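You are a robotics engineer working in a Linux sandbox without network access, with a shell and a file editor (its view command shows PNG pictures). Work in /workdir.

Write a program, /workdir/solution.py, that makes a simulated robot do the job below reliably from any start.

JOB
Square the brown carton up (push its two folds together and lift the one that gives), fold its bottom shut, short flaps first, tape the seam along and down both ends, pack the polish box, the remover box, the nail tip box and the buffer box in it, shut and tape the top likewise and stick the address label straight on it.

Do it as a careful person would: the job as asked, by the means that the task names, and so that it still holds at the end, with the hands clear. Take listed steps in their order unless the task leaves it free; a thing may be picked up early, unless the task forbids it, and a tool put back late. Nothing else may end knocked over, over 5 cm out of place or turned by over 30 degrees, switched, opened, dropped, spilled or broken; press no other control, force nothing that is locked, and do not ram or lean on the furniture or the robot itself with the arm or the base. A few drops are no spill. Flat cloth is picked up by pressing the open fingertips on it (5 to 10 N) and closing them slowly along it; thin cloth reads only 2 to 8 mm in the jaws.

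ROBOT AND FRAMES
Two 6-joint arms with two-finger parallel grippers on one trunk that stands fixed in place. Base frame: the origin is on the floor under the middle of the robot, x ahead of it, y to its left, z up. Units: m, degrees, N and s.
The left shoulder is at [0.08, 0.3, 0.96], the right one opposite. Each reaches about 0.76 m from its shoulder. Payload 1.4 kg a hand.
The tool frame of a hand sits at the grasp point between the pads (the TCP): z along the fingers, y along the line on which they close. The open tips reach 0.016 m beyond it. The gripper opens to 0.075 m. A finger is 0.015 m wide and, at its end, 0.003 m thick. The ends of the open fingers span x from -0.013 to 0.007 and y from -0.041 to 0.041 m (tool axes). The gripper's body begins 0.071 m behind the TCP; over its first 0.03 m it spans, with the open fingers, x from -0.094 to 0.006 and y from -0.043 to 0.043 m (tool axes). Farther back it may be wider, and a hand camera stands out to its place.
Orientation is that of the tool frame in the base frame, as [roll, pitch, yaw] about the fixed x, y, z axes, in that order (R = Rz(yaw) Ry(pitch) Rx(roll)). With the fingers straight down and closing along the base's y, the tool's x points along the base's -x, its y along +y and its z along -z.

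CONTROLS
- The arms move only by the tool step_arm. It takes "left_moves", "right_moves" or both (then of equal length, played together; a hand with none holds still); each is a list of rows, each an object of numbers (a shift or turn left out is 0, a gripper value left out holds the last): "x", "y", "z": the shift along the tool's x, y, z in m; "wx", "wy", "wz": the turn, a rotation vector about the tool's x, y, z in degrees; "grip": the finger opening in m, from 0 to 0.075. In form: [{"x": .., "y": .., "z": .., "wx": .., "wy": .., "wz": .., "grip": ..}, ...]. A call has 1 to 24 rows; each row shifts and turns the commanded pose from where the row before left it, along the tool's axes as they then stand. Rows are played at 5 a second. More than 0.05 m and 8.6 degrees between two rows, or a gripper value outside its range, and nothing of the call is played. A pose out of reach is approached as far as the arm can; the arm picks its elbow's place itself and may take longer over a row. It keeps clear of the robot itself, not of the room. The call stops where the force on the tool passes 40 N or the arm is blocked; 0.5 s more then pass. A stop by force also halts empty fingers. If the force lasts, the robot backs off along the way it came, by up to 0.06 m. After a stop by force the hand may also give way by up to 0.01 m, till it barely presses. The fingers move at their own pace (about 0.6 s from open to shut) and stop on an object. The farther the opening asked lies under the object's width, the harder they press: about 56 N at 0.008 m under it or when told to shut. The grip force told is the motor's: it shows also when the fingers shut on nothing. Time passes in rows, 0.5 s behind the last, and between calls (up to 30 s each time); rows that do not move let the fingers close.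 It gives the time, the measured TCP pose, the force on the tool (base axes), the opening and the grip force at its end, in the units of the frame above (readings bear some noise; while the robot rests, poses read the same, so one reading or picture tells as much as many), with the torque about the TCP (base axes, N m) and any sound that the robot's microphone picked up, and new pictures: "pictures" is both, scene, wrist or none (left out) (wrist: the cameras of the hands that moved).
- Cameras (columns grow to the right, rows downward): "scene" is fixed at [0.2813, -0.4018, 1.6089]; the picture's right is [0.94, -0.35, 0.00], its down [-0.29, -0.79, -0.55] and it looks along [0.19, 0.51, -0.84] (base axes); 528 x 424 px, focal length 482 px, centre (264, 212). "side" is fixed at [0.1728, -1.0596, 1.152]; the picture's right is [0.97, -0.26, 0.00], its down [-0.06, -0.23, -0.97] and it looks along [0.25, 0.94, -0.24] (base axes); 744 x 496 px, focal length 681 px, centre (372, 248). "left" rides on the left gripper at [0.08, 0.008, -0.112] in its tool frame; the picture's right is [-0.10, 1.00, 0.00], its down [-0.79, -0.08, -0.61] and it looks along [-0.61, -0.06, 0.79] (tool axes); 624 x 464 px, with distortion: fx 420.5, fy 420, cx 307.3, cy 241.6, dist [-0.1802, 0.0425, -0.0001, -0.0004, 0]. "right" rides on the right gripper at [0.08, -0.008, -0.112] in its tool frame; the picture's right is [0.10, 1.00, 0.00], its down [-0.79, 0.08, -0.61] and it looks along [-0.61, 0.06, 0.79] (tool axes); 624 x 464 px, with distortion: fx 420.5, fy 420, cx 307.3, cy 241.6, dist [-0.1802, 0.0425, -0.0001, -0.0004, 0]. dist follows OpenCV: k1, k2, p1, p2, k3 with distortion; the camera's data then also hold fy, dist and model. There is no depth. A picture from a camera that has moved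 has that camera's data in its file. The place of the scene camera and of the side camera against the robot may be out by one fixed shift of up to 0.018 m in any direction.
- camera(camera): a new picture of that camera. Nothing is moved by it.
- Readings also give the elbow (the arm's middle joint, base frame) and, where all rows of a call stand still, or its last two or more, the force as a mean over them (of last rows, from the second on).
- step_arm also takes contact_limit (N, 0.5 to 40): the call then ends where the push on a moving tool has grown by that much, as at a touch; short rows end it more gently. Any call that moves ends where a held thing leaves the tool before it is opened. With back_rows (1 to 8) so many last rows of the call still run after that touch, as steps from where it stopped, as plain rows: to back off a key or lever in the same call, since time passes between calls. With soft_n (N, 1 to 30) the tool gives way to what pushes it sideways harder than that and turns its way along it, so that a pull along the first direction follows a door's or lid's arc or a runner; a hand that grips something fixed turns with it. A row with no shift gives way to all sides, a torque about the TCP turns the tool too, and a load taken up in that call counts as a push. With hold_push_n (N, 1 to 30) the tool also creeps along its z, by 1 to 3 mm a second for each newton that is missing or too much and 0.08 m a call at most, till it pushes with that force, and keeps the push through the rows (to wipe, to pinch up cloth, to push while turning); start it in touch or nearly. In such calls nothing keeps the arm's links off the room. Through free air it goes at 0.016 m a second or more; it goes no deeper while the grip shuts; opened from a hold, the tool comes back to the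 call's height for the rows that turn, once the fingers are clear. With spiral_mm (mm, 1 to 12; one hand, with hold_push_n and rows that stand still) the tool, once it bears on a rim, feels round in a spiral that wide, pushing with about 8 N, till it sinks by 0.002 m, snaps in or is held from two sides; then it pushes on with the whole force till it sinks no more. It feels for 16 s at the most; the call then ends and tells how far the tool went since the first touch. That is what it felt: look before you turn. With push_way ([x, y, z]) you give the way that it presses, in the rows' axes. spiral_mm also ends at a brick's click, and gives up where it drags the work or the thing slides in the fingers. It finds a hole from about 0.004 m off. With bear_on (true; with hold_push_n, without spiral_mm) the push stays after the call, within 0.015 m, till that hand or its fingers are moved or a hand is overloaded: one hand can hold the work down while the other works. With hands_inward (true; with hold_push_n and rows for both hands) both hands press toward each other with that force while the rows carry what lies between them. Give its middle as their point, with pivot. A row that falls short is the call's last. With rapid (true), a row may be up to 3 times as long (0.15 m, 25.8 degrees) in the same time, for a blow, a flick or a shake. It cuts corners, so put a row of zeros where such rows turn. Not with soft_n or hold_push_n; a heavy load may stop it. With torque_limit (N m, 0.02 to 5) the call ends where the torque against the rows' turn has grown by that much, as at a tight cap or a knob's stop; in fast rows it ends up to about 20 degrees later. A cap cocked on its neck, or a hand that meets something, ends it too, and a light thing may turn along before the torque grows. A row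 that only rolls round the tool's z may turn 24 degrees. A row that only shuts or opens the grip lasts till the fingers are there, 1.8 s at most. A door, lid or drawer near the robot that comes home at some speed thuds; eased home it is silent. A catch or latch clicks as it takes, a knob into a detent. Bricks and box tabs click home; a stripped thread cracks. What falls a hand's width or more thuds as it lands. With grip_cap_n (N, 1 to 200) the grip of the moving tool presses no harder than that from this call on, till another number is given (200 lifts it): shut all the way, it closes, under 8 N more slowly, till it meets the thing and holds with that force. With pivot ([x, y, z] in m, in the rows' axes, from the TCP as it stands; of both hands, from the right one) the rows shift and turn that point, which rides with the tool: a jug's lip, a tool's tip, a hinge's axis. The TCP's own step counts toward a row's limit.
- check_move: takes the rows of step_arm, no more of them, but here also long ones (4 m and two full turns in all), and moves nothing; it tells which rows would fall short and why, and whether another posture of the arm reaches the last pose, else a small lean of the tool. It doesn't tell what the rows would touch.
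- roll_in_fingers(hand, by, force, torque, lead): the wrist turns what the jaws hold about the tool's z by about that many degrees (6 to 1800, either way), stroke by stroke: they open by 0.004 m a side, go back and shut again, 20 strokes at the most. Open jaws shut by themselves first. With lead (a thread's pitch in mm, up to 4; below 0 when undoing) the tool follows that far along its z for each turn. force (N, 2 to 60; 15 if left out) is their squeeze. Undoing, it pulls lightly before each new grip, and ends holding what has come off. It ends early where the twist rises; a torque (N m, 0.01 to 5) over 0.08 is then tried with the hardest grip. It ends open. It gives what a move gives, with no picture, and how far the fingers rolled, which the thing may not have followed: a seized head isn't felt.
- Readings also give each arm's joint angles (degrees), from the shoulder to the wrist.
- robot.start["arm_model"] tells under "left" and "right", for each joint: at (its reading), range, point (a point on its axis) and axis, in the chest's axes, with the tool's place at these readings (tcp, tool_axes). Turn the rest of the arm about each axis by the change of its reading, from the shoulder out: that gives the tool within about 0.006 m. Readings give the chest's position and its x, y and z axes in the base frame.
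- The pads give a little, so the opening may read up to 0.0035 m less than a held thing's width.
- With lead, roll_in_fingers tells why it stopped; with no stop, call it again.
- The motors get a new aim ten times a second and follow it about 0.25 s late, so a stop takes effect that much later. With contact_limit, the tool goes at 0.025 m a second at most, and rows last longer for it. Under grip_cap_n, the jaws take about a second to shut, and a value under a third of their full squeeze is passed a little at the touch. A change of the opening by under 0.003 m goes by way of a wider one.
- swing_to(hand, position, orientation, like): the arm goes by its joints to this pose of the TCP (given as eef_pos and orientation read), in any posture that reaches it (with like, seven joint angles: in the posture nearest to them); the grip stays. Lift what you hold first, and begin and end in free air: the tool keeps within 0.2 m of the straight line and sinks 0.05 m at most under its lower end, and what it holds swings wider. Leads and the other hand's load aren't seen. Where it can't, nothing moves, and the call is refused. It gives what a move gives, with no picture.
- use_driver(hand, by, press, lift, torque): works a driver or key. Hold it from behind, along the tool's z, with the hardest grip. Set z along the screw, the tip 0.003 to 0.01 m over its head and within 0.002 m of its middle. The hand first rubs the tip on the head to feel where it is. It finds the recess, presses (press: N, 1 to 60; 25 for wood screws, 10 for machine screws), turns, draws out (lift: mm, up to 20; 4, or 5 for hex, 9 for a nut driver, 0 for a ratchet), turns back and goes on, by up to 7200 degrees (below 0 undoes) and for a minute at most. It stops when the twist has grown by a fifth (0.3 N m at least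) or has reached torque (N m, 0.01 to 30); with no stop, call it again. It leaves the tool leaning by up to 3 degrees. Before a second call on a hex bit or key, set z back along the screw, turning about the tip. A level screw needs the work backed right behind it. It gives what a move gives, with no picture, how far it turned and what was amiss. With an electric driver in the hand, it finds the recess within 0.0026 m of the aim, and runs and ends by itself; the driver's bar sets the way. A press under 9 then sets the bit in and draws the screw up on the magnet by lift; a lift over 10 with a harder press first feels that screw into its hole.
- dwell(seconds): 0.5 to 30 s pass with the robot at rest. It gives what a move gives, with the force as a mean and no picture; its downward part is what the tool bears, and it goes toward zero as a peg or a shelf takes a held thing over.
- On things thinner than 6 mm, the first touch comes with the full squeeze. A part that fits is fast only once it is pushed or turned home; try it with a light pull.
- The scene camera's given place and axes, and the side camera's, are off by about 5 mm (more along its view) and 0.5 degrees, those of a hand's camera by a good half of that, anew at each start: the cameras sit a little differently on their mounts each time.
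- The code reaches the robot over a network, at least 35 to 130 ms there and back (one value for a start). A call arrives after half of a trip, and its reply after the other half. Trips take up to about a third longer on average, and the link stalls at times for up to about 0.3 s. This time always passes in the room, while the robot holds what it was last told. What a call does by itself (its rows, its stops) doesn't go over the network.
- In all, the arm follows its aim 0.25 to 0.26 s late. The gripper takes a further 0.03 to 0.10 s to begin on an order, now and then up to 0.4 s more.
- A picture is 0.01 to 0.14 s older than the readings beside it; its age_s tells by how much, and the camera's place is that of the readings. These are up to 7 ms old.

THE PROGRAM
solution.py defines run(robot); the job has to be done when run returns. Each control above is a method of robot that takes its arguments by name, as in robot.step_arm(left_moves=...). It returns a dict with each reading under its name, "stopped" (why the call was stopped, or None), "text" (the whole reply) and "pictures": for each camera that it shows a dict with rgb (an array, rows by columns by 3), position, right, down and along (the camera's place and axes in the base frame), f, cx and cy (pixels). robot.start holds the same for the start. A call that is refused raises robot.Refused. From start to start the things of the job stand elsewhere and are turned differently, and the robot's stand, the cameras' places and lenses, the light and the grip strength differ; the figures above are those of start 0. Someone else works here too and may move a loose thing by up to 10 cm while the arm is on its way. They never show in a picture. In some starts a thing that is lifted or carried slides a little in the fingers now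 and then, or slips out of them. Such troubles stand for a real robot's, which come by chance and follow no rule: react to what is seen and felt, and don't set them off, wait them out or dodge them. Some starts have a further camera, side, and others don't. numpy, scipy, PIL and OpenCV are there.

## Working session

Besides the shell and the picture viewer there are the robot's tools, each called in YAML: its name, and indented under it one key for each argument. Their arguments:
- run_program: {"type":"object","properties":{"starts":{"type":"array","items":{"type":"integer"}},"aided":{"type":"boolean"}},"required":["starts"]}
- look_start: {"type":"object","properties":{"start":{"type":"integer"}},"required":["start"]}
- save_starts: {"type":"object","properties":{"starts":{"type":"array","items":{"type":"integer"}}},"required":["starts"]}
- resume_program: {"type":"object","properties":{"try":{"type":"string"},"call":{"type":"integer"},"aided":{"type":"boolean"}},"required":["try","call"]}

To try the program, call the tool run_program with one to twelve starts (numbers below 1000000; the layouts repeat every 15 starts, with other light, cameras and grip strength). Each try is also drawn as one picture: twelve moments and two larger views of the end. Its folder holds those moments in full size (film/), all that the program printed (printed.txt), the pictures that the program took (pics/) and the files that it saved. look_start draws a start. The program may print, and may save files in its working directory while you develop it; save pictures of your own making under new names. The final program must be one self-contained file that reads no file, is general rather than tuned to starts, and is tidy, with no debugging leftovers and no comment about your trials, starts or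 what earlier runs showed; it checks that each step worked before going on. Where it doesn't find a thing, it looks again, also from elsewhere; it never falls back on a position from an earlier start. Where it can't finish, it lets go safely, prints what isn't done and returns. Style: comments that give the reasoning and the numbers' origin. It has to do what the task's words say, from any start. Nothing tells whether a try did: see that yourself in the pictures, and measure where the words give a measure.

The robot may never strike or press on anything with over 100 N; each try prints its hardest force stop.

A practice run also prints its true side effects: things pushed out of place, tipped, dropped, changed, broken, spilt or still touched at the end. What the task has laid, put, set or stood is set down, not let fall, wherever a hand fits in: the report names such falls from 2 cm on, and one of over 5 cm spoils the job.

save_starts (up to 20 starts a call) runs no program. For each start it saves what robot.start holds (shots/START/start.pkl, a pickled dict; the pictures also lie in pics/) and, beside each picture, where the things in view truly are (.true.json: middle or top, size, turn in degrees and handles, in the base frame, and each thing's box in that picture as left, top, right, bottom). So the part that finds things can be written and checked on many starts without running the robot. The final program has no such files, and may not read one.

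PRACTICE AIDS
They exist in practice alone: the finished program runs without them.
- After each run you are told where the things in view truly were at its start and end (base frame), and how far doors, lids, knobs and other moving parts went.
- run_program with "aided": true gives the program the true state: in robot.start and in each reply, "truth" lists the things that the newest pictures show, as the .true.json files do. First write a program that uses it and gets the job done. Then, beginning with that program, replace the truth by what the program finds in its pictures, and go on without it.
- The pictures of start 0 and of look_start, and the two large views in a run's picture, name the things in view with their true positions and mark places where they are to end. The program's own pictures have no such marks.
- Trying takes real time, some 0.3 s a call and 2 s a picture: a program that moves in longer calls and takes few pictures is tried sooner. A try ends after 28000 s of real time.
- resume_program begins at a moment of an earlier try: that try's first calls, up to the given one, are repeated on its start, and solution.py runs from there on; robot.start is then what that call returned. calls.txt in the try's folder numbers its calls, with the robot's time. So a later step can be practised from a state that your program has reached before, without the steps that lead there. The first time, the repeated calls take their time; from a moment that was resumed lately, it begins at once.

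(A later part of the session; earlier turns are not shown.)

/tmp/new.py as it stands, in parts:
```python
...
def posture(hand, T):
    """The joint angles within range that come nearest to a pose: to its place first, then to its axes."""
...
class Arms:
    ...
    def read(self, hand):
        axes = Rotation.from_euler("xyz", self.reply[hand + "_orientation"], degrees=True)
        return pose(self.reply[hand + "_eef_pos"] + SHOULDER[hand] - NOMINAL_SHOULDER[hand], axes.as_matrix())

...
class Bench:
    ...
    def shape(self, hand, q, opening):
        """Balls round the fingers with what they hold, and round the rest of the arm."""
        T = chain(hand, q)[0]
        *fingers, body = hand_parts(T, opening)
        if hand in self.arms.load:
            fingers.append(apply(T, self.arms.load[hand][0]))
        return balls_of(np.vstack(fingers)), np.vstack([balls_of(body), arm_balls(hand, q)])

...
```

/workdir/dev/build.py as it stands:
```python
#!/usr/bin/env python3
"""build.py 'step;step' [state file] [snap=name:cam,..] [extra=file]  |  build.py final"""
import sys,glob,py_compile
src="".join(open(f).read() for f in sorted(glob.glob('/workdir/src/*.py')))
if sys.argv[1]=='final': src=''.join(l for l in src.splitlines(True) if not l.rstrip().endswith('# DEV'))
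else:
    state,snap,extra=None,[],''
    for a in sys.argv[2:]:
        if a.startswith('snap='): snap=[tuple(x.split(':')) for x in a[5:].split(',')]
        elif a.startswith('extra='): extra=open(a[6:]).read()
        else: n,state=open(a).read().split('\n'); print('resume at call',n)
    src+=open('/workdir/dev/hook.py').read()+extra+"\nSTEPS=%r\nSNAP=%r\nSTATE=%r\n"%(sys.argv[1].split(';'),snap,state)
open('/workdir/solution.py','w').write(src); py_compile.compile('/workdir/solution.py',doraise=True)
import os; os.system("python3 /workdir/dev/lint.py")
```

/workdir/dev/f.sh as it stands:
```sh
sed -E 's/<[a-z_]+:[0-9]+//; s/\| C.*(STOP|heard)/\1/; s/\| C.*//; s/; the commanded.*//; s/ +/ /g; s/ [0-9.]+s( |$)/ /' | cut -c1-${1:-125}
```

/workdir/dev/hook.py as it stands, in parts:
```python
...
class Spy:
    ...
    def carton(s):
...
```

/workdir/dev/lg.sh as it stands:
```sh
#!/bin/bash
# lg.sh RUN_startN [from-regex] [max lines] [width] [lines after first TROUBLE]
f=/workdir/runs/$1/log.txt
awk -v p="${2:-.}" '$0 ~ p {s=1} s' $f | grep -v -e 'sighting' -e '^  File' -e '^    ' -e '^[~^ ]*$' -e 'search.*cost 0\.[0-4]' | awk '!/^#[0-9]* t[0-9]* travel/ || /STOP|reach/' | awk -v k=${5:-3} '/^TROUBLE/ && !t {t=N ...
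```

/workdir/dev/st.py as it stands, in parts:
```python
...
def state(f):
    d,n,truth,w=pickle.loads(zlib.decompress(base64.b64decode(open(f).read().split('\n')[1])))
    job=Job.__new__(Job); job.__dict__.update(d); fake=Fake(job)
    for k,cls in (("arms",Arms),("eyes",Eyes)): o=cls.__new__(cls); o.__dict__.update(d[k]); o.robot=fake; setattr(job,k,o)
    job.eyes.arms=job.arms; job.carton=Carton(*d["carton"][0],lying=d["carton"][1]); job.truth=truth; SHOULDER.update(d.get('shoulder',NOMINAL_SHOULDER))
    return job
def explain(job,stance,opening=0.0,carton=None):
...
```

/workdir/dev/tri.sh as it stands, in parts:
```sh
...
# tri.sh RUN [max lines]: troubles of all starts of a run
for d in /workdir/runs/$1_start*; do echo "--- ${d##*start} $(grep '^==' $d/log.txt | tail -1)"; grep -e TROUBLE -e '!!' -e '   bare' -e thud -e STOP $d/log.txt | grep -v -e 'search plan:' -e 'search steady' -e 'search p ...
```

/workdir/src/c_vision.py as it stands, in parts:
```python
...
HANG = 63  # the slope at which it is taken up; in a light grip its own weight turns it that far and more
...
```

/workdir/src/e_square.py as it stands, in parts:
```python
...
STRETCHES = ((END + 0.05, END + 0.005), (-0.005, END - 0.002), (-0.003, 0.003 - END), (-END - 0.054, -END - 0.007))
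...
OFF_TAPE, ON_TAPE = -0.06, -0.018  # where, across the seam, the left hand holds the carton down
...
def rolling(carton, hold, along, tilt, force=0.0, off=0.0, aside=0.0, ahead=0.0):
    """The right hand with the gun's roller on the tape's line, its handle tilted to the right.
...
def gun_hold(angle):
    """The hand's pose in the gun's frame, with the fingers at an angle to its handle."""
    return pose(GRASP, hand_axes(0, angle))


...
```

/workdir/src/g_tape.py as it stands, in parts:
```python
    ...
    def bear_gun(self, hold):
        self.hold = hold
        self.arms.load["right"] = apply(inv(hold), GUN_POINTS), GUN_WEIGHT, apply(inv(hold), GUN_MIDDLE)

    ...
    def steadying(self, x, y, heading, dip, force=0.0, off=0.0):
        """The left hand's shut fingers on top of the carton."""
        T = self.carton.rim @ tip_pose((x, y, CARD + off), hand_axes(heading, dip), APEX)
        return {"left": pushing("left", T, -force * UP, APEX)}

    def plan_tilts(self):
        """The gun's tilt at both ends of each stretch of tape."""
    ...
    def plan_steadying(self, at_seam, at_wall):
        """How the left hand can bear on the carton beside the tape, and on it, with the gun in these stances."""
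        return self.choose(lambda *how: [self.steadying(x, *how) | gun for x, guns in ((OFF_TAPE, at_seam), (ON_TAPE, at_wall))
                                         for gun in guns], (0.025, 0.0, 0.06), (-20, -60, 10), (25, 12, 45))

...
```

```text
truly, at the start (base frame, m): brown carton middle [0.471, -0.102, 0.742], turned -112.0 degrees; polish box middle [0.333, 0.25, 0.763], turned -94.0 degrees; brown carton inside top [0.432, -0.087, 0.818], turned -112.0 degrees; remover box middle [0.416, 0.244, 0.765], turned -94.0 degrees; nail tip box middle [0.324, 0.128, 0.757], turned -94.0 degrees; buffer box middle [0.407, 0.122, 0.759], turned -94.0 degrees; address label middle [0.52, 0.162, 0.821], turned -94.0 degrees; green work board middle [0.454, 0.186, 0.743], turned -94.0 degrees; brown carton back bottom flap middle [0.335, -0.21, 0.751], turned to 0.0 degrees (shut 90.0, open 0.0); brown carton front bottom flap middle [0.391, -0.07, 0.742], turned to 0.0 degrees (shut 90.0, open 0.0); brown carton right bottom flap middle [0.328, -0.239, 0.744], turned to -0.0 degrees (shut 90.0, open 0.0); brown carton left bottom flap middle [0.405, -0.044, 0.748], turned to 0.0 degrees (shut 90.0, open 0.0); label feeder middle [0.558, 0.159, 0.783], turned -94.0 degrees; brown carton back wall middle [0.416, -0.242, 0.751], turned to 178.0 degrees (shut 90.0, open 0.0); brown carton right wall middle [0.404, -0.27, 0.744], turned to 2.0 degrees (shut 90.0, open 0.0); brown carton left wall middle [0.482, -0.074, 0.748], turned to 2.0 degrees (shut 90.0, open 0.0)
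truly, at the end (base frame, m): brown carton middle [0.455, -0.173, 0.79], turned -117.0 degrees; address label middle [0.373, -0.087, 0.84], turned 152.0 degrees; brown carton right top flap middle [0.353, -0.202, 0.834], turned to 89.7 degrees (shut 90.0, open 0.0); brown carton right wall middle [0.337, -0.237, 0.79], turned to 87.4 degrees (shut 90.0, open 0.0); brown carton front top flap middle [0.421, -0.156, 0.838], turned to 90.0 degrees (shut 90.0, open 0.0); brown carton back top flap middle [0.349, -0.127, 0.838], turned to 90.1 degrees (shut 90.0, open 0.0); red tape gun middle [0.437, -0.478, 0.775], turned -1.0 degrees; brown carton left top flap middle [0.418, -0.081, 0.834], turned to 89.7 degrees (shut 90.0, open 0.0); brown carton back wall middle [0.315, -0.11, 0.79], turned to 92.6 degrees (shut 90.0, open 0.0); brown work board middle [0.442, -0.482, 0.743], turned -91.0 degrees; green work board middle [0.454, 0.186, 0.743], turned -94.0 degrees; label feeder middle [0.558, 0.159, 0.783], turned -94.0 degrees
truly, parts that move: brown carton back bottom flap turns from 90 (shut) to 0 (open) degrees: 0 at the start, -1.5 to 90.3 on the way, 90 at the end; brown carton front bottom flap turns from 90 (shut) to 0 (open) degrees: 0 at the start, -1.8 to 90.3 on the way, 90.1 at the end; brown carton right bottom flap turns from 90 (shut) to 0 (open) degrees: -0 at the start, -8.8 to 100.2 on the way, 89.7 at the end; brown carton left bottom flap turns from 90 (shut) to 0 (open) degrees: 0 at the start, -4.8 to 94.8 on the way, 89.7 at the end; brown carton back wall turns from 90 (shut) to 0 (open) degrees: 178 at the start, 45 to 178 on the way, 92.6 at the end; brown carton right wall turns from 90 (shut) to 0 (open) degrees: 2 at the start,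 2 to 135 on the way, 87.4 at the end; brown carton left wall turns from 90 (shut) to 0 (open) degrees: 2 at the start, 2 to 135 on the way, 87.4 at the end; brown carton right top flap turns from 90 (shut) to 0 (open) degrees: -0 at the start, -1.5 to 95.5 on the way, 89.7 at the end
C[ 0.385 -0.141  0.79 ] y-27 p-90 r-0 w87 bT90 fT90 lT90 rT90

start 63: the program ran to its end; ended at 1277 s after 574 calls; force stops 0; side effects: none; picture: runs/087_start63/film.png
truly, at the start (base frame, m): brown carton middle [0.328, -0.053, 0.742], turned -78.0 degrees; polish box middle [0.563, 0.154, 0.763], turned 85.0 degrees; brown carton inside top [0.287, -0.062, 0.818], turned -78.0 degrees; remover box middle [0.48, 0.161, 0.765], turned 85.0 degrees; nail tip box middle [0.573, 0.276, 0.757], turned 85.0 degrees; buffer box middle [0.491, 0.283, 0.759], turned 85.0 degrees; address label middle [0.377, 0.245, 0.821], turned 85.0 degrees; brown carton left wall middle [0.322, -0.024, 0.748], turned to 2.0 degrees (shut 90.0, open 0.0); label feeder middle [0.339, 0.248, 0.783], turned 85.0 degrees; brown carton left bottom flap middle [0.241, -0.041, 0.748], turned to 0.0 degrees (shut 90.0, open 0.0); brown carton front bottom flap middle [0.244, -0.071, 0.742], turned to 0.0 degrees (shut 90.0, open 0.0); brown carton back wall middle [0.36, -0.2, 0.751], turned to 178.0 degrees (shut 90.0, open 0.0); brown carton left top flap middle [0.402, -0.006, 0.748], turned to 0.0 degrees (shut 90.0, open 0.0); brown carton front top flap middle [0.413, -0.035, 0.742], turned to 0.0 degrees (shut 90.0, open 0.0); brown carton back bottom flap middle [0.275, -0.218, 0.751], turned to 0.0 degrees (shut 90.0, open 0.0); brown carton back top flap middle [0.444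, -0.181, 0.751], turned to 0.0 degrees (shut 90.0, open 0.0)
truly, at the end (base frame, m): brown carton middle [0.414, -0.16, 0.79], turned -41.0 degrees; brown carton inside top [0.363, -0.218, 0.748], turned -41.0 degrees; address label middle [0.344, -0.251, 0.84], turned 48.0 degrees; brown carton back top flap middle [0.342, -0.25, 0.838], turned to 90.0 degrees (shut 90.0, open 0.0); brown carton right top flap middle [0.416, -0.266, 0.834], turned to 89.7 degrees (shut 90.0, open 0.0); brown carton front top flap middle [0.389, -0.189, 0.838], turned to 89.7 degrees (shut 90.0, open 0.0); brown carton left top flap middle [0.314, -0.173, 0.834], turned to 89.7 degrees (shut 90.0, open 0.0); brown carton back wall middle [0.316, -0.279, 0.79], turned to 92.1 degrees (shut 90.0, open 0.0); brown carton right wall middle [0.445, -0.29, 0.79], turned to 87.9 degrees (shut 90.0, open 0.0); label feeder middle [0.339, 0.248, 0.783], turned 85.0 degrees; red tape gun middle [0.333, -0.448, 0.775], turned 2.0 degrees; brown work board middle [0.337, -0.45, 0.743], turned -88.0 degrees; brown carton back bottom flap middle [0.342, -0.25, 0.742], turned to 90.0 degrees (shut 90.0, open 0.0); brown carton left wall middle [0.285, -0.149, 0.79], turned to 87.9 degrees (shut 90.0, open 0.0); green work board middle [0.443, 0.219, 0.743], turned 85.0 degrees; brown carton front bottom flap middle [0.389, -0.189, 0.742], turned to 90.0 degrees (shut 90.0, open 0.0)
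truly, parts that move: brown carton left wall turns from 90 (shut) to 0 (open) degrees: 2 at the start, 2 to 135 on the way, 87.9 at the end; brown carton left bottom flap turns from 90 (shut) to 0 (open) degrees: 0 at the start, -4.1 to 99.9 on the way, 89.7 at the end; brown carton front bottom flap turns from 90 (shut) to 0 (open) degrees: 0 at the start, -1.6 to 90.3 on the way, 90 at the end; brown carton back wall turns from 90 (shut) to 0 (open) degrees: 178 at the start, 45 to 178 on the way, 92.1 at the end; brown carton left top flap turns from 90 (shut) to 0 (open) degrees: 0 at the start, -0.4 to 93 on the way, 89.7 at the end; brown carton front top flap turns from 90 (shut) to 0 (open) degrees: 0 at the start, 0 to 90.1 on the way, 89.7 at the end; brown carton back bottom flap turns from 90 (shut) to 0 (open) degrees: 0 at the start, -3.8 to 90.3 on the way, 90 at the end; brown carton back top flap turns from 90 (shut) to 0 (open) degrees: 0 at the start, -1.6 to 90.3 on the way, 90 at the end
C[ 0.365 -0.219  0.79 ] y49 p-90 r-0 w88 bB90 rB90 bT90 fT90 lT90 rT90

start 60: the program ran to its end; ended at 1222 s after 597 calls; force stops 0; side effects: none; picture: runs/087_start60/film.png
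truly, at the start (base frame, m): brown carton middle [0.475, 0.01, 0.742], turned -90.0 degrees; polish box middle [0.404, 0.431, 0.763], turned -95.0 degrees; brown carton inside top [0.432, 0.01, 0.818], turned -90.0 degrees; remover box middle [0.487, 0.424, 0.765], turned -95.0 degrees; nail tip box middle [0.394, 0.308, 0.757], turned -95.0 degrees; buffer box middle [0.477, 0.302, 0.759], turned -95.0 degrees; address label middle [0.59, 0.34, 0.821], turned -95.0 degrees; brown carton left bottom flap middle [0.392, 0.04, 0.748], turned to 0.0 degrees (shut 90.0, open 0.0); brown carton front bottom flap middle [0.388, 0.01, 0.742], turned to 0.0 degrees (shut 90.0, open 0.0); brown carton back bottom flap middle [0.388, -0.14, 0.751], turned to 0.0 degrees (shut 90.0, open 0.0); brown carton left wall middle [0.475, 0.04, 0.748], turned to 2.0 degrees (shut 90.0, open 0.0); brown carton right bottom flap middle [0.392, -0.17, 0.744], turned to -0.0 degrees (shut 90.0, open 0.0); brown carton back wall middle [0.475, -0.14, 0.751], turned to 178.0 degrees (shut 90.0, open 0.0); brown carton right wall middle [0.475, -0.17, 0.744], turned to 2.0 degrees (shut 90.0, open 0.0); green work board middle [0.524, 0.366, 0.743], turned -95.0 degrees; brown carton left top flap middle [0.557, 0.04, 0.748], turned to 0.0 degrees (shut 90.0, open 0.0)
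truly, at the end (base frame, m): brown carton middle [0.499, 0.037, 0.79], turned -73.0 degrees; address label middle [0.38, 0.049, 0.84], turned -165.0 degrees; red tape gun middle [0.489, -0.351, 0.775], turned 0.0 degrees; brown carton left top flap middle [0.406, 0.081, 0.834], turned to 89.8 degrees (shut 90.0, open 0.0); brown carton left wall middle [0.395, 0.117, 0.79], turned to 89.8 degrees (shut 90.0, open 0.0); brown work board middle [0.5, -0.36, 0.743], turned -90.0 degrees; green work board middle [0.524, 0.366, 0.743], turned -95.0 degrees; brown carton right top flap middle [0.445, -0.051, 0.834], turned to 89.8 degrees (shut 90.0, open 0.0); brown carton right wall middle [0.456, -0.088, 0.79], turned to 89.8 degrees (shut 90.0, open 0.0); label feeder middle [0.628, 0.337, 0.783], turned -95.0 degrees; brown carton front top flap middle [0.463, 0.026, 0.838], turned to 90.1 degrees (shut 90.0, open 0.0); brown carton back top flap middle [0.389, 0.004, 0.838], turned to 90.1 degrees (shut 90.0, open 0.0)
truly, parts that move: brown carton left bottom flap turns from 90 (shut) to 0 (open) degrees: 0 at the start, -3 to 98.6 on the way, 89.7 at the end; brown carton front bottom flap turns from 90 (shut) to 0 (open) degrees: 0 at the start, -2.2 to 90.3 on the way, 90 at the end; brown carton back bottom flap turns from 90 (shut) to 0 (open) degrees: 0 at the start, -2.1 to 90.3 on the way, 90 at the end; brown carton left wall turns from 90 (shut) to 0 (open) degrees: 2 at the start, 2 to 135 on the way, 89.8 at the end; brown carton right bottom flap turns from 90 (shut) to 0 (open) degrees: -0 at the start, -5.5 to 95.5 on the way, 89.7 at the end; brown carton back wall turns from 90 (shut) to 0 (open) degrees: 178 at the start, 45 to 178 on the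 way, 90.2 at the end; brown carton right wall turns from 90 (shut) to 0 (open) degrees: 2 at the start, 2 to 135 on the way, 89.8 at the end; brown carton left top flap turns from 90 (shut) to 0 (open) degrees: 0 at the start, -1.3 to 97.9 on the way, 89.8 at the end
C[0.425 0.015 0.79 ] y17 p-90 r-0 w90 bT90 fT90 lT90 rT90

start 68: the program ran to its end; ended at 1473 s after 698 calls; force stops 0; side effects: none; picture: runs/087_start68/film.png
truly, at the start (base frame, m): brown carton middle [0.408, -0.027, 0.742], turned -79.0 degrees; polish box middle [0.51, 0.195, 0.763], turned 72.0 degrees; brown carton inside top [0.367, -0.035, 0.818], turned -79.0 degrees; remover box middle [0.431, 0.22, 0.765], turned 72.0 degrees; nail tip box middle [0.548, 0.312, 0.757], turned 72.0 degrees; buffer box middle [0.469, 0.337, 0.759], turned 72.0 degrees; address label middle [0.35, 0.326, 0.821], turned 72.0 degrees; label feeder middle [0.313, 0.337, 0.783], turned 72.0 degrees; green work board middle [0.408, 0.286, 0.743], turned 72.0 degrees; brown carton left bottom flap middle [0.321, -0.014, 0.748], turned to 0.0 degrees (shut 90.0, open 0.0); brown carton front bottom flap middle [0.323, -0.044, 0.742], turned to 0.0 degrees (shut 90.0, open 0.0); brown carton left wall middle [0.402, 0.002, 0.748], turned to 2.0 degrees (shut 90.0, open 0.0); brown carton back bottom flap middle [0.352, -0.191, 0.751], turned to 0.0 degrees (shut 90.0, open 0.0); brown carton right bottom flap middle [0.362, -0.22, 0.744], turned to -0.0 degrees (shut 90.0, open 0.0); brown carton back wall middle [0.437, -0.174, 0.751], turned to 178.0 degrees (shut 90.0, open 0.0); brown carton left top flap middle [0.483, 0.018, 0.748], turned to 0.0 degrees (shut 90.0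, open 0.0)
truly, at the end (base frame, m): brown carton middle [0.526, -0.102, 0.79], turned -81.0 degrees; brown carton inside top [0.45, -0.114, 0.748], turned -81.0 degrees; address label middle [0.423, -0.153, 0.84], turned 10.0 degrees; label feeder middle [0.314, 0.337, 0.783], turned 72.0 degrees; brown carton right top flap middle [0.46, -0.183, 0.834], turned to 89.7 degrees (shut 90.0, open 0.0); red tape gun middle [0.381, -0.425, 0.775], turned 7.0 degrees; brown carton back top flap middle [0.412, -0.121, 0.838], turned to 90.0 degrees (shut 90.0, open 0.0); brown carton right wall middle [0.466, -0.22, 0.79], turned to 89.2 degrees (shut 90.0, open 0.0); brown work board middle [0.392, -0.43, 0.743], turned -82.0 degrees; green work board middle [0.408, 0.286, 0.743], turned 72.0 degrees; brown carton back wall middle [0.374, -0.127, 0.79], turned to 90.8 degrees (shut 90.0, open 0.0); brown carton front top flap middle [0.488, -0.108, 0.838], turned to 89.7 degrees (shut 90.0, open 0.0); brown carton left top flap middle [0.44, -0.047, 0.834], turned to 89.7 degrees (shut 90.0, open 0.0)
truly, parts that move: brown carton left bottom flap turns from 90 (shut) to 0 (open) degrees: 0 at the start, -4.9 to 96.8 on the way, 89.7 at the end; brown carton front bottom flap turns from 90 (shut) to 0 (open) degrees: 0 at the start, -0.5 to 90.3 on the way, 90 at the end; brown carton left wall turns from 90 (shut) to 0 (open) degrees: 2 at the start, 2 to 135 on the way, 89.2 at the end; brown carton back bottom flap turns from 90 (shut) to 0 (open) degrees: 0 at the start, -1.1 to 90.3 on the way, 90 at the end; brown carton right bottom flap turns from 90 (shut) to 0 (open) degrees: -0 at the start, -3.7 to 99 on the way, 89.7 at the end; brown carton back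 wall turns from 90 (shut) to 0 (open) degrees: 178 at the start, 45 to 178 on the way, 90.8 at the end; brown carton left top flap turns from 90 (shut) to 0 (open) degrees: 0 at the start, -2.7 to 91 on the way, 89.7 at the end; brown carton right wall turns from 90 (shut) to 0 (open) degrees: 2 at the start, 2 to 135 on the way, 89.2 at the end
C[ 0.45  -0.114  0.79 ] y9 p-90 r-0 w89 bT90 fT90 lT90 rT90

start 71: the program ran to its end; ended at 1245 s after 602 calls; force stops 0; side effects: none; picture: runs/087_start71/film.png
truly, at the start (base frame, m): brown carton middle [0.425, -0.09, 0.742], turned -90.0 degrees; polish box middle [0.626, 0.177, 0.763], turned 88.0 degrees; brown carton inside top [0.382, -0.09, 0.818], turned -90.0 degrees; remover box middle [0.543, 0.179, 0.765], turned 89.0 degrees; nail tip box middle [0.629, 0.3, 0.757], turned 89.0 degrees; buffer box middle [0.546, 0.302, 0.759], turned 88.0 degrees; address label middle [0.435, 0.257, 0.821], turned 89.0 degrees; label feeder middle [0.397, 0.258, 0.783], turned 88.0 degrees; brown carton left bottom flap middle [0.342, -0.06, 0.748], turned to 0.0 degrees (shut 90.0, open 0.0); brown carton front bottom flap middle [0.338, -0.09, 0.742], turned to 0.0 degrees (shut 90.0, open 0.0); brown carton left wall middle [0.425, -0.06, 0.748], turned to 2.0 degrees (shut 90.0, open 0.0); brown carton back bottom flap middle [0.338, -0.24, 0.751], turned to 0.0 degrees (shut 90.0, open 0.0); brown carton back wall middle [0.425, -0.24, 0.751], turned to 178.0 degrees (shut 90.0, open 0.0); brown carton right bottom flap middle [0.342, -0.27, 0.744], turned to -0.0 degrees (shut 90.0, open 0.0); green work board middle [0.502, 0.235, 0.743], turned 88.0 degrees; brown carton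 left top flap middle [0.507, -0.06, 0.748], turned to 0.0 degrees (shut 90.0, open 0.0)
truly, at the end (base frame, m): brown carton middle [0.455, -0.164, 0.79], turned -61.0 degrees; brown carton inside top [0.387, -0.201, 0.748], turned -61.0 degrees; address label middle [0.357, -0.218, 0.84], turned 27.0 degrees; brown carton right top flap middle [0.42, -0.262, 0.834], turned to 89.7 degrees (shut 90.0, open 0.0); brown carton back top flap middle [0.354, -0.221, 0.838], turned to 90.0 degrees (shut 90.0, open 0.0); brown carton front top flap middle [0.421, -0.182, 0.838], turned to 89.9 degrees (shut 90.0, open 0.0); brown carton right wall middle [0.439, -0.296, 0.79], turned to 89.1 degrees (shut 90.0, open 0.0); brown carton back wall middle [0.321, -0.239, 0.79], turned to 90.9 degrees (shut 90.0, open 0.0); brown carton left top flap middle [0.355, -0.141, 0.834], turned to 89.7 degrees (shut 90.0, open 0.0); red tape gun middle [0.438, -0.458, 0.775], turned 0.0 degrees; brown carton back bottom flap middle [0.354, -0.221, 0.742], turned to 90.0 degrees (shut 90.0, open 0.0); brown work board middle [0.45, -0.46, 0.743], turned -90.0 degrees; brown carton left wall middle [0.337, -0.108, 0.79], turned to 89.1 degrees (shut 90.0, open 0.0); green work board middle [0.502, 0.235, 0.743], turned 89.0 degrees; label feeder middle [0.529, -0.122, 0.777], turned 4.0 degrees
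truly, parts that move: brown carton left bottom flap turns from 90 (shut) to 0 (open) degrees: 0 at the start, -2.9 to 97.8 on the way, 89.7 at the end; brown carton front bottom flap turns from 90 (shut) to 0 (open) degrees: 0 at the start, -1.3 to 90.3 on the way, 90 at the end; brown carton left wall turns from 90 (shut) to 0 (open) degrees: 2 at the start, 2 to 135.1 on the way, 89.1 at the end; brown carton back bottom flap turns from 90 (shut) to 0 (open) degrees: 0 at the start, -1.3 to 90.3 on the way, 90 at the end; brown carton back wall turns from 90 (shut) to 0 (open) degrees: 178 at the start, 45 to 178 on the way, 90.9 at the end; brown carton right bottom flap turns from 90 (shut) to 0 (open) degrees: -0 at the start, -6.1 to 100 on the way, 89.7 at the end; brown carton left top flap turns from 90 (shut) to 0 (open) degrees: 0 at the start, -0.6 to 93.1 on the way, 89.7 at the end; brown carton right wall turns from 90 (shut) to 0 (open) degrees: 2 at the start, 2 to 135.1 on the way, 89.1 at the end
C[ 0.388 -0.202  0.79 ] y28 p-90 r0 w89 bB90 bT90 fT90 lT90 rT90

start 62: the program ran to its end; ended at 1347 s after 673 calls; force stops 0; side effects: none; picture: runs/087_start62/film.png
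truly, at the start (base frame, m): brown carton middle [0.525, -0.09, 0.742], turned -90.0 degrees; polish box middle [0.627, 0.389, 0.763], turned -178.0 degrees; brown carton inside top [0.482, -0.09, 0.818], turned -90.0 degrees; remover box middle [0.63, 0.306, 0.765], turned -178.0 degrees; nail tip box middle [0.504, 0.384, 0.757], turned -178.0 degrees; buffer box middle [0.507, 0.301, 0.759], turned -178.0 degrees; address label middle [0.56, 0.193, 0.821], turned -178.0 degrees; brown carton left bottom flap middle [0.442, -0.06, 0.748], turned to 0.0 degrees (shut 90.0, open 0.0); brown carton front bottom flap middle [0.438, -0.09, 0.742], turned to 0.0 degrees (shut 90.0, open 0.0); label feeder middle [0.561, 0.156, 0.783], turned -178.0 degrees; brown carton back bottom flap middle [0.438, -0.24, 0.751], turned to 0.0 degrees (shut 90.0, open 0.0); brown carton left wall middle [0.525, -0.06, 0.748], turned to 2.0 degrees (shut 90.0, open 0.0); brown carton right bottom flap middle [0.442, -0.27, 0.744], turned to -0.0 degrees (shut 90.0, open 0.0); green work board middle [0.577, 0.262, 0.743], turned -178.0 degrees; brown carton back wall middle [0.525, -0.24, 0.751], turned to 178.0 degrees (shut 90.0, open 0.0); brown carton right wall middle [0.525, -0.27, 0.744], turned to 2.0 degrees (shut 90.0, open 0.0)
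truly, at the end (base frame, m): brown carton middle [0.535, -0.09, 0.79], turned -120.0 degrees; address label middle [0.448, -0.017, 0.84], turned 151.0 degrees; brown carton right top flap middle [0.431, -0.113, 0.834], turned to 89.8 degrees (shut 90.0, open 0.0); brown carton right wall middle [0.413, -0.147, 0.79], turned to 87.5 degrees (shut 90.0, open 0.0); red tape gun middle [0.54, -0.448, 0.775], turned 1.0 degrees; brown carton front top flap middle [0.502, -0.071, 0.838], turned to 90.0 degrees (shut 90.0, open 0.0); brown carton back top flap middle [0.432, -0.038, 0.838], turned to 90.1 degrees (shut 90.0, open 0.0); brown work board middle [0.55, -0.46, 0.743], turned -90.0 degrees
truly, parts that move: brown carton left bottom flap turns from 90 (shut) to 0 (open) degrees: 0 at the start, -4.1 to 98.7 on the way, 89.8 at the end; brown carton front bottom flap turns from 90 (shut) to 0 (open) degrees: 0 at the start, 0 to 90.3 on the way, 90 at the end; brown carton back bottom flap turns from 90 (shut) to 0 (open) degrees: 0 at the start, -1.9 to 90.3 on the way, 89.9 at the end; brown carton left wall turns from 90 (shut) to 0 (open) degrees: 2 at the start, 2 to 135 on the way, 87.5 at the end; brown carton right bottom flap turns from 90 (shut) to 0 (open) degrees: -0 at the start, -7.9 to 97 on the way, 89.7 at the end; brown carton back wall turns from 90 (shut) to 0 (open) degrees: 178 at the start, 45 to 178 on the way, 92.5 at the end; brown carton right wall turns from 90 (shut) to 0 (open) degrees: 2 at the start, 2 to 135 on the way, 87.5 at the end; brown carton left top flap turns from 90 (shut) to 0 (open) degrees: 0 at the start, -2.1 to 91.8 on the way, 89.8 at the end
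C[ 0.467 -0.054  0.79 ] y-30 p-90 r0 w88 bT90 fT90 rT90
```

```bash
cd /workdir; cp -r src src_087; python3 dev/build.py final; cp solution.py final_087.py; cp final_085.py solution.py; for d in runs/087_start*; do echo "--- ${d##*start} $(grep '^==' $d/log.txt | tail -1) $(grep -h FAILED $d/printed.txt) stops $(grep -c STOP $d/log.txt) cuts $(grep -c 'out of reach' $d/log.txt)"; grep -e TROUBLE -e '   bare' -e thud $d/log.txt | sed -E 's/<[a-z_]+:[0-9]+//; s/\| C.*(STOP|heard)/\1/; s/; the commanded.*//; s/stopped in row//; s/ +/ /g' | cut -c1-130 | head -8; done; grep -A6 injected runs/087_start{60,68,72}/log.txt | head -0; for n in 60 68 72; do grep 'label_off.*white' runs/087_start$n/log.txt | cut -c1-130; echo; done
```

```text
--- 46 == clear_hands (call 562)  stops 0 cuts 0
--- 52 == clear_hands (call 716)  stops 22 cuts 0
TROUBLE open_folds:1471 a finger slid over its fold
TROUBLE open_folds:1470 12 (left hand): the arm was blocked
#82 t143 follow:868 L[.435 -.068 .861] e[4 -5 6] F[-2 1 0] w0 R[.539 -.381 .869] e[-5 3 -1] F[3 -1 0] w0 heard: thud
 bare 0.140 [0.812 0.794 0.814] [0.415 0.425 0.413]
 bare 0.145 [0.807 0.8 0.812] [0.418 0.425 0.409]
--- 54 == clear_hands (call 572)  stops 0 cuts 3
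--- 60 == clear_hands (call 596)  stops 0 cuts 0
TROUBLE pick:2085 the nail tip box is not between the fingers
TROUBLE injected
--- 61 == clear_hands (call 661)  stops 2 cuts 0
#326 t689 follow:869 R[.441 -.189 .974] e[3 49 19] F[1 1 1] w16 heard: thud
TROUBLE follow:869 15 (right hand): the held thing left the tool
TROUBLE follow:869 1 (left hand): the held thing left the tool
--- 62 == clear_hands (call 672)  stops 3 cuts 0
TROUBLE pick:2090 3 (right hand): the held thing left the tool
TROUBLE follow:869 8 (left hand): the held thing left the tool
TROUBLE pick:2090 3 (right hand): the held thing left the tool
--- 63 == clear_hands (call 572)  stops 0 cuts 3
--- 67 == clear_hands (call 656)  stops 15 cuts 0
TROUBLE open_folds:1470 12 (left hand): the arm was blocked
TROUBLE open_folds:1470 12 (left hand): the arm was blocked
--- 68 == clear_hands (call 697)  stops 0 cuts 15
 bare 0.134 [0.772 0.75 0.78 ] [0.365 0.39 0.363]
 bare 0.140 [0.777 0.759 0.783] [0.369 0.387 0.364]
 bare 0.145 [0.777 0.752 0.786] [0.368 0.391 0.364]
TROUBLE pick:2085 the polish box is not between the fingers
TROUBLE injected
--- 69 == clear_hands (call 563)  stops 0 cuts 0
--- 71 == clear_hands (call 600)  stops 0 cuts 1
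TROUBLE pick:2085 the remover box is not between the fingers
--- 72 == clear_hands (call 630)  stops 0 cuts 0
TROUBLE pick:2085 the polish box is not between the fingers
TROUBLE injected
   fit142 label_off:2290<line_up:2311 white m0.99 0.384 0.042 -72.3 0.6 16.4 0.0s true ([0.383, 0.044, 0.856], -163.0)
   fit144 label_off:2290<line_up:2311 white m0.99 0.382 0.048 -74.6 0.4 16.6 0.0s true ([0.383, 0.048, 0.855], -165.0)
   fit146 label_off:2290<press_label:2346 white m1.00 0.380 0.048 -74.7 0.0s true ([0.38, 0.049, 0.84], -165.0)

   fit158 label_off:2290<line_up:2311 white m1.00 0.424 -0.152 98.5 19.2 13.1 0.0s true ([0.423, -0.154, 0.858], 7.0)
   fit160 label_off:2290<line_up:2311 white m1.00 0.425 -0.154 99.7 15.5 14.4 0.0s true ([0.424, -0.153, 0.858], 8.0)
   fit162 label_off:2290<press_label:2346 white m0.00 0.448 -0.221 97.2 0.0s true ([0.379, -0.359, 1.086], 170.0)
   fit164 label_off:2290<line_up:2311 white m1.00 0.425 -0.153 98.3 18.7 13.4 0.0s true ([0.424, -0.155, 0.858], 7.0)
   fit166 label_off:2290<line_up:2311 white m1.00 0.424 -0.150 100.2 17.0 12.1 0.0s true ([0.423, -0.151, 0.858], 8.0)
   fit168 label_off:2290<press_label:2346 white m1.00 0.421 -0.153 99.6 0.0s true ([0.423, -0.153, 0.84], 10.0)

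   fit143 label_off:2290<line_up:2311 white m1.00 0.365 -0.096 -116.7 -4.4 13.6 0.0s true ([0.363, -0.097, 0.861], 155.0)
   fit145 label_off:2290<line_up:2311 white m1.00 0.375 -0.083 -118.9 -3.7 14.8 0.0s true ([0.374, -0.085, 0.861], 153.0)
   fit147 label_off:2290<line_up:2311 white m1.00 0.375 -0.084 -118.0 -2.9 14.6 0.0s true ([0.374, -0.086, 0.862], 153.0)
   fit149 label_off:2290<press_label:2346 white m0.01 0.407 -0.017 -106.0 0.0s true ([0.385, 0.355, 1.079], 11.0)
   fit151 label_off:2290<line_up:2311 white m1.00 0.373 -0.097 -112.1 -3.4 14.7 0.0s true ([0.37, -0.098, 0.862], 159.0)
   fit153 label_off:2290<line_up:2311 white m1.00 0.374 -0.089 -118.7 -2.5 13.8 0.0s true ([0.372, -0.09, 0.862], 153.0)
   fit155 label_off:2290<press_label:2346 white m1.00 0.373 -0.085 -118.0 0.0s true ([0.373, -0.087, 0.84], 152.0)
```

```bash
cd /workdir; grep -h 'out of reach' runs/087_start{68,54,63,71}/log.txt | sed -E 's/ [bflr][BT]-?[0-9]+//g; s/\| C[^y]*y[-0-9]* p[-0-9]* r[-0-9]* w[0-9]*//; s/out of reach, approached as far as the arm can//; s/ +/ /g' | cut -c1-200; dev/lg.sh 087_start67 '== square_up' 14 200 3
```

```text
#191 t386 lay_tape:1991<despite_slips:1853 L[.335 .018 .917] e[-3 3 -16] F[1 0 6] w0 R[.426 .07 1.15 ] e[-6 -5 -15] F[-1 0 -6] w22 left hand : row 13 (row 13: the arm would meet the other arm; short b
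#192 t387 steady:1960<lay_tape:1992 L[.335 .017 .917] e[-12 -21 47] F[-1 1 6] w0 left hand : row 1 (row 1: the arm would meet the other arm; short by .009 m and 1.0
#193 t387 roll:1916<lay_tape:1993 R[.426 .07 1.15 ] e[-8 -20 28] F[0 -1 -5] w22 right hand : row 1 (row 1: the arm would meet the other arm; short by .008 m and 1.
#194 t388 roll:1927<lay_tape:1993 R[.426 .07 1.15 ] e[-8 -23 28] F[-1 -2 -5] w22 right hand : row 1 (row 1: the arm would meet the other arm; short by .011 m and 2.
#195 t389 roll:1916<lay_tape:1993 R[.426 .07 1.15 ] e[0 -21 28] F[-1 -2 -4] w22 right hand : row 1 (row 1: the arm would meet the other arm; short by .008 m and 1.
#196 t390 roll:1927<lay_tape:1993 R[.426 .07 1.15 ] e[-8 -23 28] F[-1 -2 -4] w22 right hand : row 1 (row 1: the arm would meet the other arm; short by .012 m and 2.
#197 t391 roll:1916<lay_tape:1993 R[.426 .07 1.15 ] e[-16 -19 27] F[-1 -1 -4] w22 right hand : row 1 (row 1: the arm would meet the other arm; short by .008 m and 1.
#198 t392 roll:1927<lay_tape:1993 R[.426 .07 1.15 ] e[-8 -23 28] F[0 -1 -4] w22 right hand : row 1 (row 1: the arm would meet the other arm; short by .011 m and 2.
#199 t392 roll:1916<lay_tape:1993 R[.426 .07 1.15 ] e[9 -22 28] F[-1 -1 -5] w22 right hand : row 1 (row 1: the arm would meet the other arm; short by .007 m and 1.
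#200 t393 roll:1927<lay_tape:1993 R[.426 .07 1.15 ] e[-8 -23 28] F[0 -1 -5] w22 right hand : row 1 (row 1: the arm would meet the other arm; short by .011 m and 2.
#201 t394 roll:1916<lay_tape:1993 R[.426 .07 1.151] e[-25 -18 27] F[0 0 -6] w22 right hand : row 1 (row 1: the arm would meet the other arm; short by .007 m and 1.
#202 t395 roll:1927<lay_tape:1993 R[.426 .07 1.151] e[-8 -23 28] F[1 -1 -4] w22 right hand : row 1 (row 1: the arm would meet the other arm; short by .012 m and 2.
#203 t397 lay_tape:1994<despite_slips:1853 L[.356 .017 .918] e[18 2 -14] F[1 0 4] w0 left hand : row 9 (row 9: the arm would meet the other arm; short by .01 m and .0 heard: snap
#365 t733 follow:869<travel:858 L[.229 -.12 1.098] e[-35 96 126] F[-2 2 5] w75 left hand : row 15 (row 15: the arm would meet the other arm; short by .037 m and 0
#367 t735 follow:869<travel:858 L[.229 -.12 1.098] e[-130 -207 113] F[-1 5 0] w75 left hand : row 1 (row 1: the arm would meet the other arm; short by .025 m and 3.0
#563 t1145 follow:869<travel:858 L[.456 -.098 1.013] e[71 -454 -100] F[-1 0 0] w0 left hand : row 6 (row 6: the arm would meet the other arm; short by .029 m and 3.0
#567 t1158 press_label:2343<lay_label:2352 R[.492 -.109 .859] e[-5 2 28] F[-2 -1 0] w21 right hand : row 11 (row 11: the arm would meet the other arm; short by .005 m and 
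#568 t1159 press_label:2343<lay_label:2352 R[.498 -.109 .869] e[-11 13 37] F[-3 -1 -1] w21 right hand : row 4 (row 4: the arm would meet the other arm; short by .007 m and .
#171 t367 steady:1960<lay_tape:1986 L[.339 -.007 .917] e[15 -23 49] F[0 0 10] w0 left hand : row 8 (row 8: the arm would meet the robot's body; short by .009 m and 
#464 t1022 steady:1960<lay_tape:1986 L[.317 -.014 .847] e[17 -29 58] F[0 0 3] w0 left hand : row 7 (row 7: the arm would meet the robot's body; short by .012 m and 
#488 t1069 tape_seam:2005 L[.314 -.011 .847] e[-1 0 -31] F[0 1 4] w0 left hand : row 2 (row 2: the arm would meet the robot's body; short by .005 m and 
#247 t508 move_to_pack:2140<pack:2166 L[.364 -.08 .887] e[5 12 6] F[0 -1 0] w29 R[.36 -.295 .885] e[2 10 4] F[0 1 0] w29 left hand : row 1 (row 1: the arm can't take that pose from this posture; short
== square_up (call 54)
#55 follow:868 L[.444 .064 .903] w74 R[.477 -.433 .943] w74 | C[.532 -.191 .746] y23 p1 r1 w2 
#56 follow:869 L[.438 -.022 .834] R[.592 -.379 .853] e[6 -4 6] F[-5 1 0] | C[.531 -.19 .746] y23 p0 w2 
 fit51 fit_carton:966 card m0.87 .534 -.193 24.0 true C[ .531 -.19 .746] y23 p0 w2
#61 open_folds:1444 L[.437 -.023 .761] R[.579 -.373 .757] e[-6 2 -3] 
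#62 open_folds:1445 R[.586 -.375 .758] 
#63 open_folds:1448 L[.437 -.023 .74 ] e[-1 0 5] F[-1 2 8] R[.587 -.375 .738] 
#64 open_folds:1453 L[.441 -.032 .743] e[-15 22 -14] F[-2 5 0] R[.582 -.366 .745] e[16 -20 -1] F[-2 -4 1] | C[.531 -.188 .746] y22 p0 w2 
#65 open_folds:1453 L[.442 -.032 .743] e[-15 23 -14] F[-1 5 0] R[.582 -.366 .746] e[16 -19 -1] F[-2 -5 0] | C[.531 -.188 .746] y21 p0 w2 
#66 open_folds:1470 L[.447 -.027 .745] e[-47 92 -75] R[.576 -.37 .747] e[58 -81 -26] | C[.529 -.19 .746] y18 p0 w2 STOP stopped in row 12 (left hand): the arm was blocked; the commanded pose is now th
TROUBLE open_folds:1470 stopped in row 12 (left hand): the arm was blocked; the commanded pose is now the measured one
#67 square_up:1363 L[.451 -.029 .798] e[3 -6 3] R[.57 -.369 .798] e[-5 5 -1] F[-4 1 0] | C[.53 -.194 .746] y17 p0 w2 
#68 follow:868 L[.423 -.063 .862] e[1 -5 5] R[.53 -.37 .875] e[-4 1 0] 
#69 follow:869 L[.386 -.069 .93 ] e[2 -1 5] w75 R[.486 -.366 .935] w75 
```

```bash
cd /workdir; sed -n '/def plan_opening/,/def plan_tipping/p' src/e_square.py | head -130
```

```text
    def plan_opening(self, freedom):
        """Where within so many m to begin opening the carton, where to end, how to hold it, and the cost."""
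        (start, _), blocks, end = self.lowest_wall(), self.blocks(), self.opened_spot()
        crowded = self.crowding(lying(start, 2))

        def cost(x, y, yaw, *how):
            wall = start @ level(x, y, yaw, 0)
            stances = [on_folds(wall, 2, how, out=0.008), on_folds(end, 95, how)]
            return (self.strain(stances, blocks) + lack(min(apply(T, APEX)[0] for T in stances[0].values()) - self.edge, 0.03)
                    + max(0.0, self.crowding(lying(wall, 2)) - crowded))

        best = search(cost, *[(0, -k * freedom, k * freedom) for k in (1, 0.5, 200)],
                      (0, -0.03, 0.03), (14, 11, 15), (14, 11, 15), (84, 58, 88), (84, 58, 88))
        return start @ level(*best[:3], 0), end, best[3:], cost(*best)

    def make_room(self):
        """Where things are in the way of opening it, slide the flat carton aside between upright fingers.

        Tells whether it did.
        """
        goal, _, _, cost = self.plan_opening(0.1)
        if self.carton.corner > 5 or self.plan_opening(0.0)[-1] < cost + 0.5:
            return False

        def plan():
            start, blocks = self.lowest_wall()[0], self.blocks("gun board", "green board")
            how = search(lambda *how: self.strain([on_folds(wall, 2, how, out=0.007) for wall in (start, goal)], blocks),
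                         (0, -0.035, 0.035), (0, -14, 5), (0, -14, 5), (84, 55, 88), (84, 55, 88))
            return on_folds(start, 2, how, out=0.008, up=(0.09, 0.09)), start, how

        start, how = self.approach(plan, both(0.0))
        low = (-0.002, -0.005)
        self.arms.move(on_folds(start, 2, how, out=0.008, up=(0.015, 0.01)), speed=0.1)
        self.arms.move(on_folds(start, 2, how, out=0.008, up=low), on_folds(start, 2, how, 4, up=low),
                       on_folds(goal, 2, how, 4, up=low), on_folds(goal, 2, how, out=0.006),
                       on_folds(goal, 2, how, out=0.006, up=(0.03, 0.03)), speed=0.04)
        self.carton = lying(goal, 2)
        self.see_carton()
        return True

    def open_folds(self, higher, effort):
        """The flat walls have a lever of only 3 mm, and only if both pushes act between the two layers.

        So the fingers' heights are measured from where they feel the table.
        """
        arms = self.arms

        def plan():
            wall, end, how, _ = self.plan_opening(0.0)
            return on_folds(wall, self.lowest_wall()[1], how, out=0.008, up=(0.09, 0.09)), wall, end, how

        wall, end, how = self.approach(plan, both(0.0))
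        corner, wanted, above = self.lowest_wall()[1], vec(0, 0), vec(0.015, 0.01)

        def heights():
            """Of the fingertips above their folds."""
            return vec(*[(apply(arms.at(hand), APEX) - apply(T, APEX))[2] for hand, T in on_folds(wall, corner, how).items()])

        arms.move(on_folds(wall, corner, how, out=0.008, up=above), speed=0.1, rest=2)
        arms.settle(on_folds(wall, corner, how, out=0.008, up=above))
        if corner == 2:
            table, lag = 0.0007 - vec(CARD, CARD + WIDTH * sin(2)), np.clip(heights() - above, 0, 0.006)
            arms.move(on_folds(wall, 2, how, out=0.008, up=table - 0.0045 - lag), speed=0.03, rest=1)
            felt = heights() - table
            wanted = np.clip(felt - (BOARD - TABLE) * (felt > 0.003), -0.004, 0.003) + (0, 0.001 + higher)  # it may be a board
        up = wanted - 0.001  # the tips rise a little as they take up the push
        for _ in range(3):
            arms.move(*[on_folds(wall, corner, how, out=out, up=up) for out in (0.008, -0.004)],
                      on_folds(wall, corner, how, 7, up=up), speed=0.03, rest=1)
            if not 0.0013 < np.abs(heights() - wanted).max() < 0.006:
                break
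            up = up - 0.8 * (heights() - wanted)

        def too_wide(angle):
            """By how much the fingers are farther apart than the folds would be at that angle."""
            return (np.linalg.norm(apply(arms.at("left"), APEX) - apply(arms.at("right"), APEX))
                    - math.sqrt(LENGTH ** 2 + WIDTH ** 2 + 2 * LENGTH * WIDTH * cos(max(angle, corner))))

        def rise(*angles):
            """effort is the force that bends the creases with the walls upright; it grows as the lever shrinks."""
            arms.move(*[on_folds(wall, a, how, min(effort / sin(a), 16 + 2 * effort), up=up + (0.008 * ramp(a, 50, 70), 0))
                        for a in np.maximum(angles, corner)], rest=2)
            return too_wide(angles[-1])

        if too_wide(2) < -0.02 or rise(2, 3, 4, 5, 6, 7, 8) < -0.05:
            raise Trouble("a finger slid over its fold")
        if abs(rise(9, 10, 11, 12, 13.5, 15, 17, 20, 23, 26, 30, 35, 40)) > 0.012 or rise(50, 60, 70) > 0.03:
            arms.move(on_folds(wall, 6, how, 3, up=up))
            raise Trouble("the fold did not give")
        wall = shifted(wall, min(0.0, end[1, 3] - wall[1, 3]) * Y)  # first away from the green board's edge
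        rise(70)
        wall = end
        effort += np.clip(rise(70, 80, 90) / 0.006 + 0.7, 0, 5)  # the two arms give 0.006 m per N
        rise(97)

        # The creases spring back by some 50 degrees, so they are bent on to their stop at 135.
        # The right finger bears down meanwhile, for the table to hold the carton by friction.
        def over(angle, down, lift=0.0):
            T = on_folds(wall, angle, how, up=up + lift)["right"]
            return {"right": pushing("right", T, wall[:3, :3] @ (0, down / 4, -down))}

        arms.move(over(100, 1.4 * effort), {"left": on_folds(wall, 90, how, out=0.015, up=(0.05, 0))["left"]})
        self.carton = lying(wall, 97)
        self.park("left")
        arms.move(*[over(a, 1.1 * effort) for a in range(107, 136, 7)], over(136, 10), rest=12)
        arms.move(*[over(a, 1) for a in range(135, 89, -9)], over(90, 0, 0.05))
        self.carton = lying(wall, 84)

    # ----- turning over

    def turn_over(self, **unsure):
        """Turn the carton a quarter turn away from the robot, and see that it did turn."""
        for attempt in range(5):
            old = self.carton
            try:
                self.carry(self.plan_tipping, 90, 9 + 2 * attempt)
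            except Trouble:
                self.back_off()
            here = old.at(self.carton.spot)
            self.carton = here.tipped()
            self.see_carton(or_else=[here], **unsure)
            if self.carton.lying != old.lying:
                return
        raise Trouble("the carton does not turn over")

    def plan_tipping(self):
```

```bash
cd /workdir; grep -e 'plan_steadying' runs/087_start{68,63,71,72}/log.txt | cut -c1-120; grep -e '^#1[78][0-9] ' -e '^#19[01] ' runs/087_start68/log.txt | grep -e ' L\[' -e '^#190' | sed -E 's/ [bflr][BT]-?[0-9]+//g' | cut -c1-170; grep -e 'steady:' runs/087_start68/log.txt | cut -c1-100
cat > dev/x31.py <<'EOF'
exec(open('/workdir/dev/st.py').read())
job=state('runs/087_start68/state_shut_flaps.txt'); job.things.pop('gun',None); job.bear_gun(gun_hold(-HANG)); t=job.plan_tilts(); print(t,job.carton.values[:3],job.arms.offset)
R=lambda *a,off=0:[job.rolling(STRETCHES[s][e],t[s,e],off=off) for s,e in a]
how=job.plan_steadying(R((1,0),(1,1)),R((0,0),(0,1))); print(how)
import sys
if sys.argv[1:]: how=list(map(float,sys.argv[1:]))
for x,ends in ((OFF_TAPE,((1,0),(1,1),(0,1))),(ON_TAPE,((0,1),(0,0)))):
  for e in ends:
   for off in (0,.022):
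    st=job.steadying(x,*how)|R(e,off=off)[0]; out=[]
    for f in (lambda h,T:T, job.arms.order):
        S=[np.vstack(job.shape(h,posture(h,f(h,T)),0)) for h,T in st.items()]
        D=np.linalg.norm(S[0][:,None,:3]-S[1][None,:,:3],axis=2)-S[0][:,3:]-S[1][:,3]; i,j=np.unravel_index(D.argmin(),D.shape); out.append((round(D.min()*1000),int(i-len(S[0])+18),int(j-len(S[1])+18)))
    print(x,e,off,out,explain(job,st,0,job.carton))
EOF
python3 dev/x31.py $(grep -m1 -e 'plan_steadying' runs/087_start68/log.txt | awk '{print $3,$4,$5}')
```

```text
runs/087_start68/log.txt:   search choose:843<plan_steadying:1956 0.0336 -53.8 27.8 cost 1.57 !! 2.0s
runs/087_start68/log.txt:   search choose:843<plan_steadying:1956 0.0494 -51.5 22.4 cost 1.65 !! 1.5s
runs/087_start68/log.txt:   search choose:843<plan_steadying:1956 0 -23.6 12.2 cost 0.55 1.8s
runs/087_start63/log.txt:   search choose:843<plan_steadying:1956 0 -15.3 12 cost 0.54 2.0s
runs/087_start63/log.txt:   search choose:843<plan_steadying:1956 1.84e-05 -22.3 13 cost 0.65 1.6s
runs/087_start71/log.txt:   search choose:843<plan_steadying:1956 0.0264 9.87 22.4 cost 0.35 0.5s
runs/087_start71/log.txt:   search choose:843<plan_steadying:1956 0.0349 -0.694 13.4 cost 0.02 0.5s
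runs/087_start72/log.txt:   search choose:843<plan_steadying:1956 0.0362 -0.631 13.5 cost 0.01 0.6s
runs/087_start72/log.txt:   search choose:843<plan_steadying:1956 0 -24.6 12 cost 1.23 2.2s
#176 t358 lay_tape:1983<despite_slips:1853 L[.393 .032 .941] e[-1 1 -3] F[0 1 0] w52 | C[.388 -.023 .864] y-5 p90 r0 w89 
#177 t361 follow:868<travel:858 L[.359 .019 .98 ] e[0 2 -1] F[1 0 1] w52 
#178 t363 follow:869<travel:858 L[.338 .012 .946] e[0 1 0] F[0 0 1] w0 
#180 t366 steady:1960<lay_tape:1986 L[.333 .019 .912] e[27 -27 43] F[1 1 15] w0 | C[.388 -.023 .864] y-5 p90 r-0 w89 
#190 t382 roll:1927<lay_tape:1989 R[.416 -.014 1.167] e[-5 -5 -21] F[-1 0 -6] w22 | C[.389 -.023 .864] y-5 p90 r-0 w89 
#191 t386 lay_tape:1991<despite_slips:1853 L[.335 .018 .917] e[-3 3 -16] F[1 0 6] w0 R[.426 .07 1.15 ] e[-6 -5 -15] F[-1 0 -6] w22 left hand out of reach, approached as f
#180 t366 steady:1960<lay_tape:1986 L[.333 .019 .912] e[27 -27 43] F[1 1 15] w0 | C[.388 -.023 .864]
#192 t387 steady:1960<lay_tape:1992 L[.335 .017 .917] e[-12 -21 47] F[-1 1 6] w0 left hand out of re
#223 t439 steady:1960<tape_seam:2002 L[.389 .03 .914] e[6 -18 18] F[0 0 14] w52 
#249 t485 steady:1960<lay_tape:1986 L[.329 .039 .91 ] e[26 -24 47] F[-1 -1 13] w0 
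#253 t497 steady:1960<lay_tape:1992 L[.37 .032 .912] e[26 -24 48] F[0 0 15] w0 
#578 t1186 steady:1960<lay_tape:1986 L[.315 -.033 .839] e[16 -28 53] F[-2 3 16] w0 
#590 t1211 steady:1960<lay_tape:1992 L[.355 -.041 .838] e[19 -28 58] F[-1 2 14] w0 
[[14.   16.25]
 [32.5  32.5 ]
 [46.25 46.25]
 [56.25 56.25]] [ 0.395 -0.025 -7.446] {'left': array([ 0.45 ,  0.103,  0.361,  1.583,  1.793, -3.45 ]), 'right': array([-0.233,  0.008,  0.212, -1.439, -0.557, -0.008])}
[ 0.012  4.617 27.026]
-0.06 (1, 0) 0 [(33, -63, -40), (34, -5, -74)] 
-0.06 (1, 0) 0.022 [(39, -63, -42), (39, -5, -12)] 
-0.06 (1, 1) 0 [(30, -5, -56), (25, -5, -52)] 
-0.06 (1, 1) 0.022 [(27, -5, -52), (19, -5, -28)] apart 27
-0.06 (0, 1) 0 [(-3, 7, 6), (-5, 7, 6)] apart -3
-0.06 (0, 1) 0.022 [(-14, 7, 6), (-15, 7, 6)] r q2=45; apart -14
-0.018 (0, 1) 0 [(13, 0, -29), (9, -1, -27)] apart 13
-0.018 (0, 1) 0.022 [(7, -1, -27), (9, 7, -30)] r q2=45; apart 7
-0.018 (0, 0) 0 [(7, 7, -127), (5, -1, -28)] apart 7
-0.018 (0, 0) 0.022 [(-7, 8, 6), (-13, 8, 6)] apart -7
```

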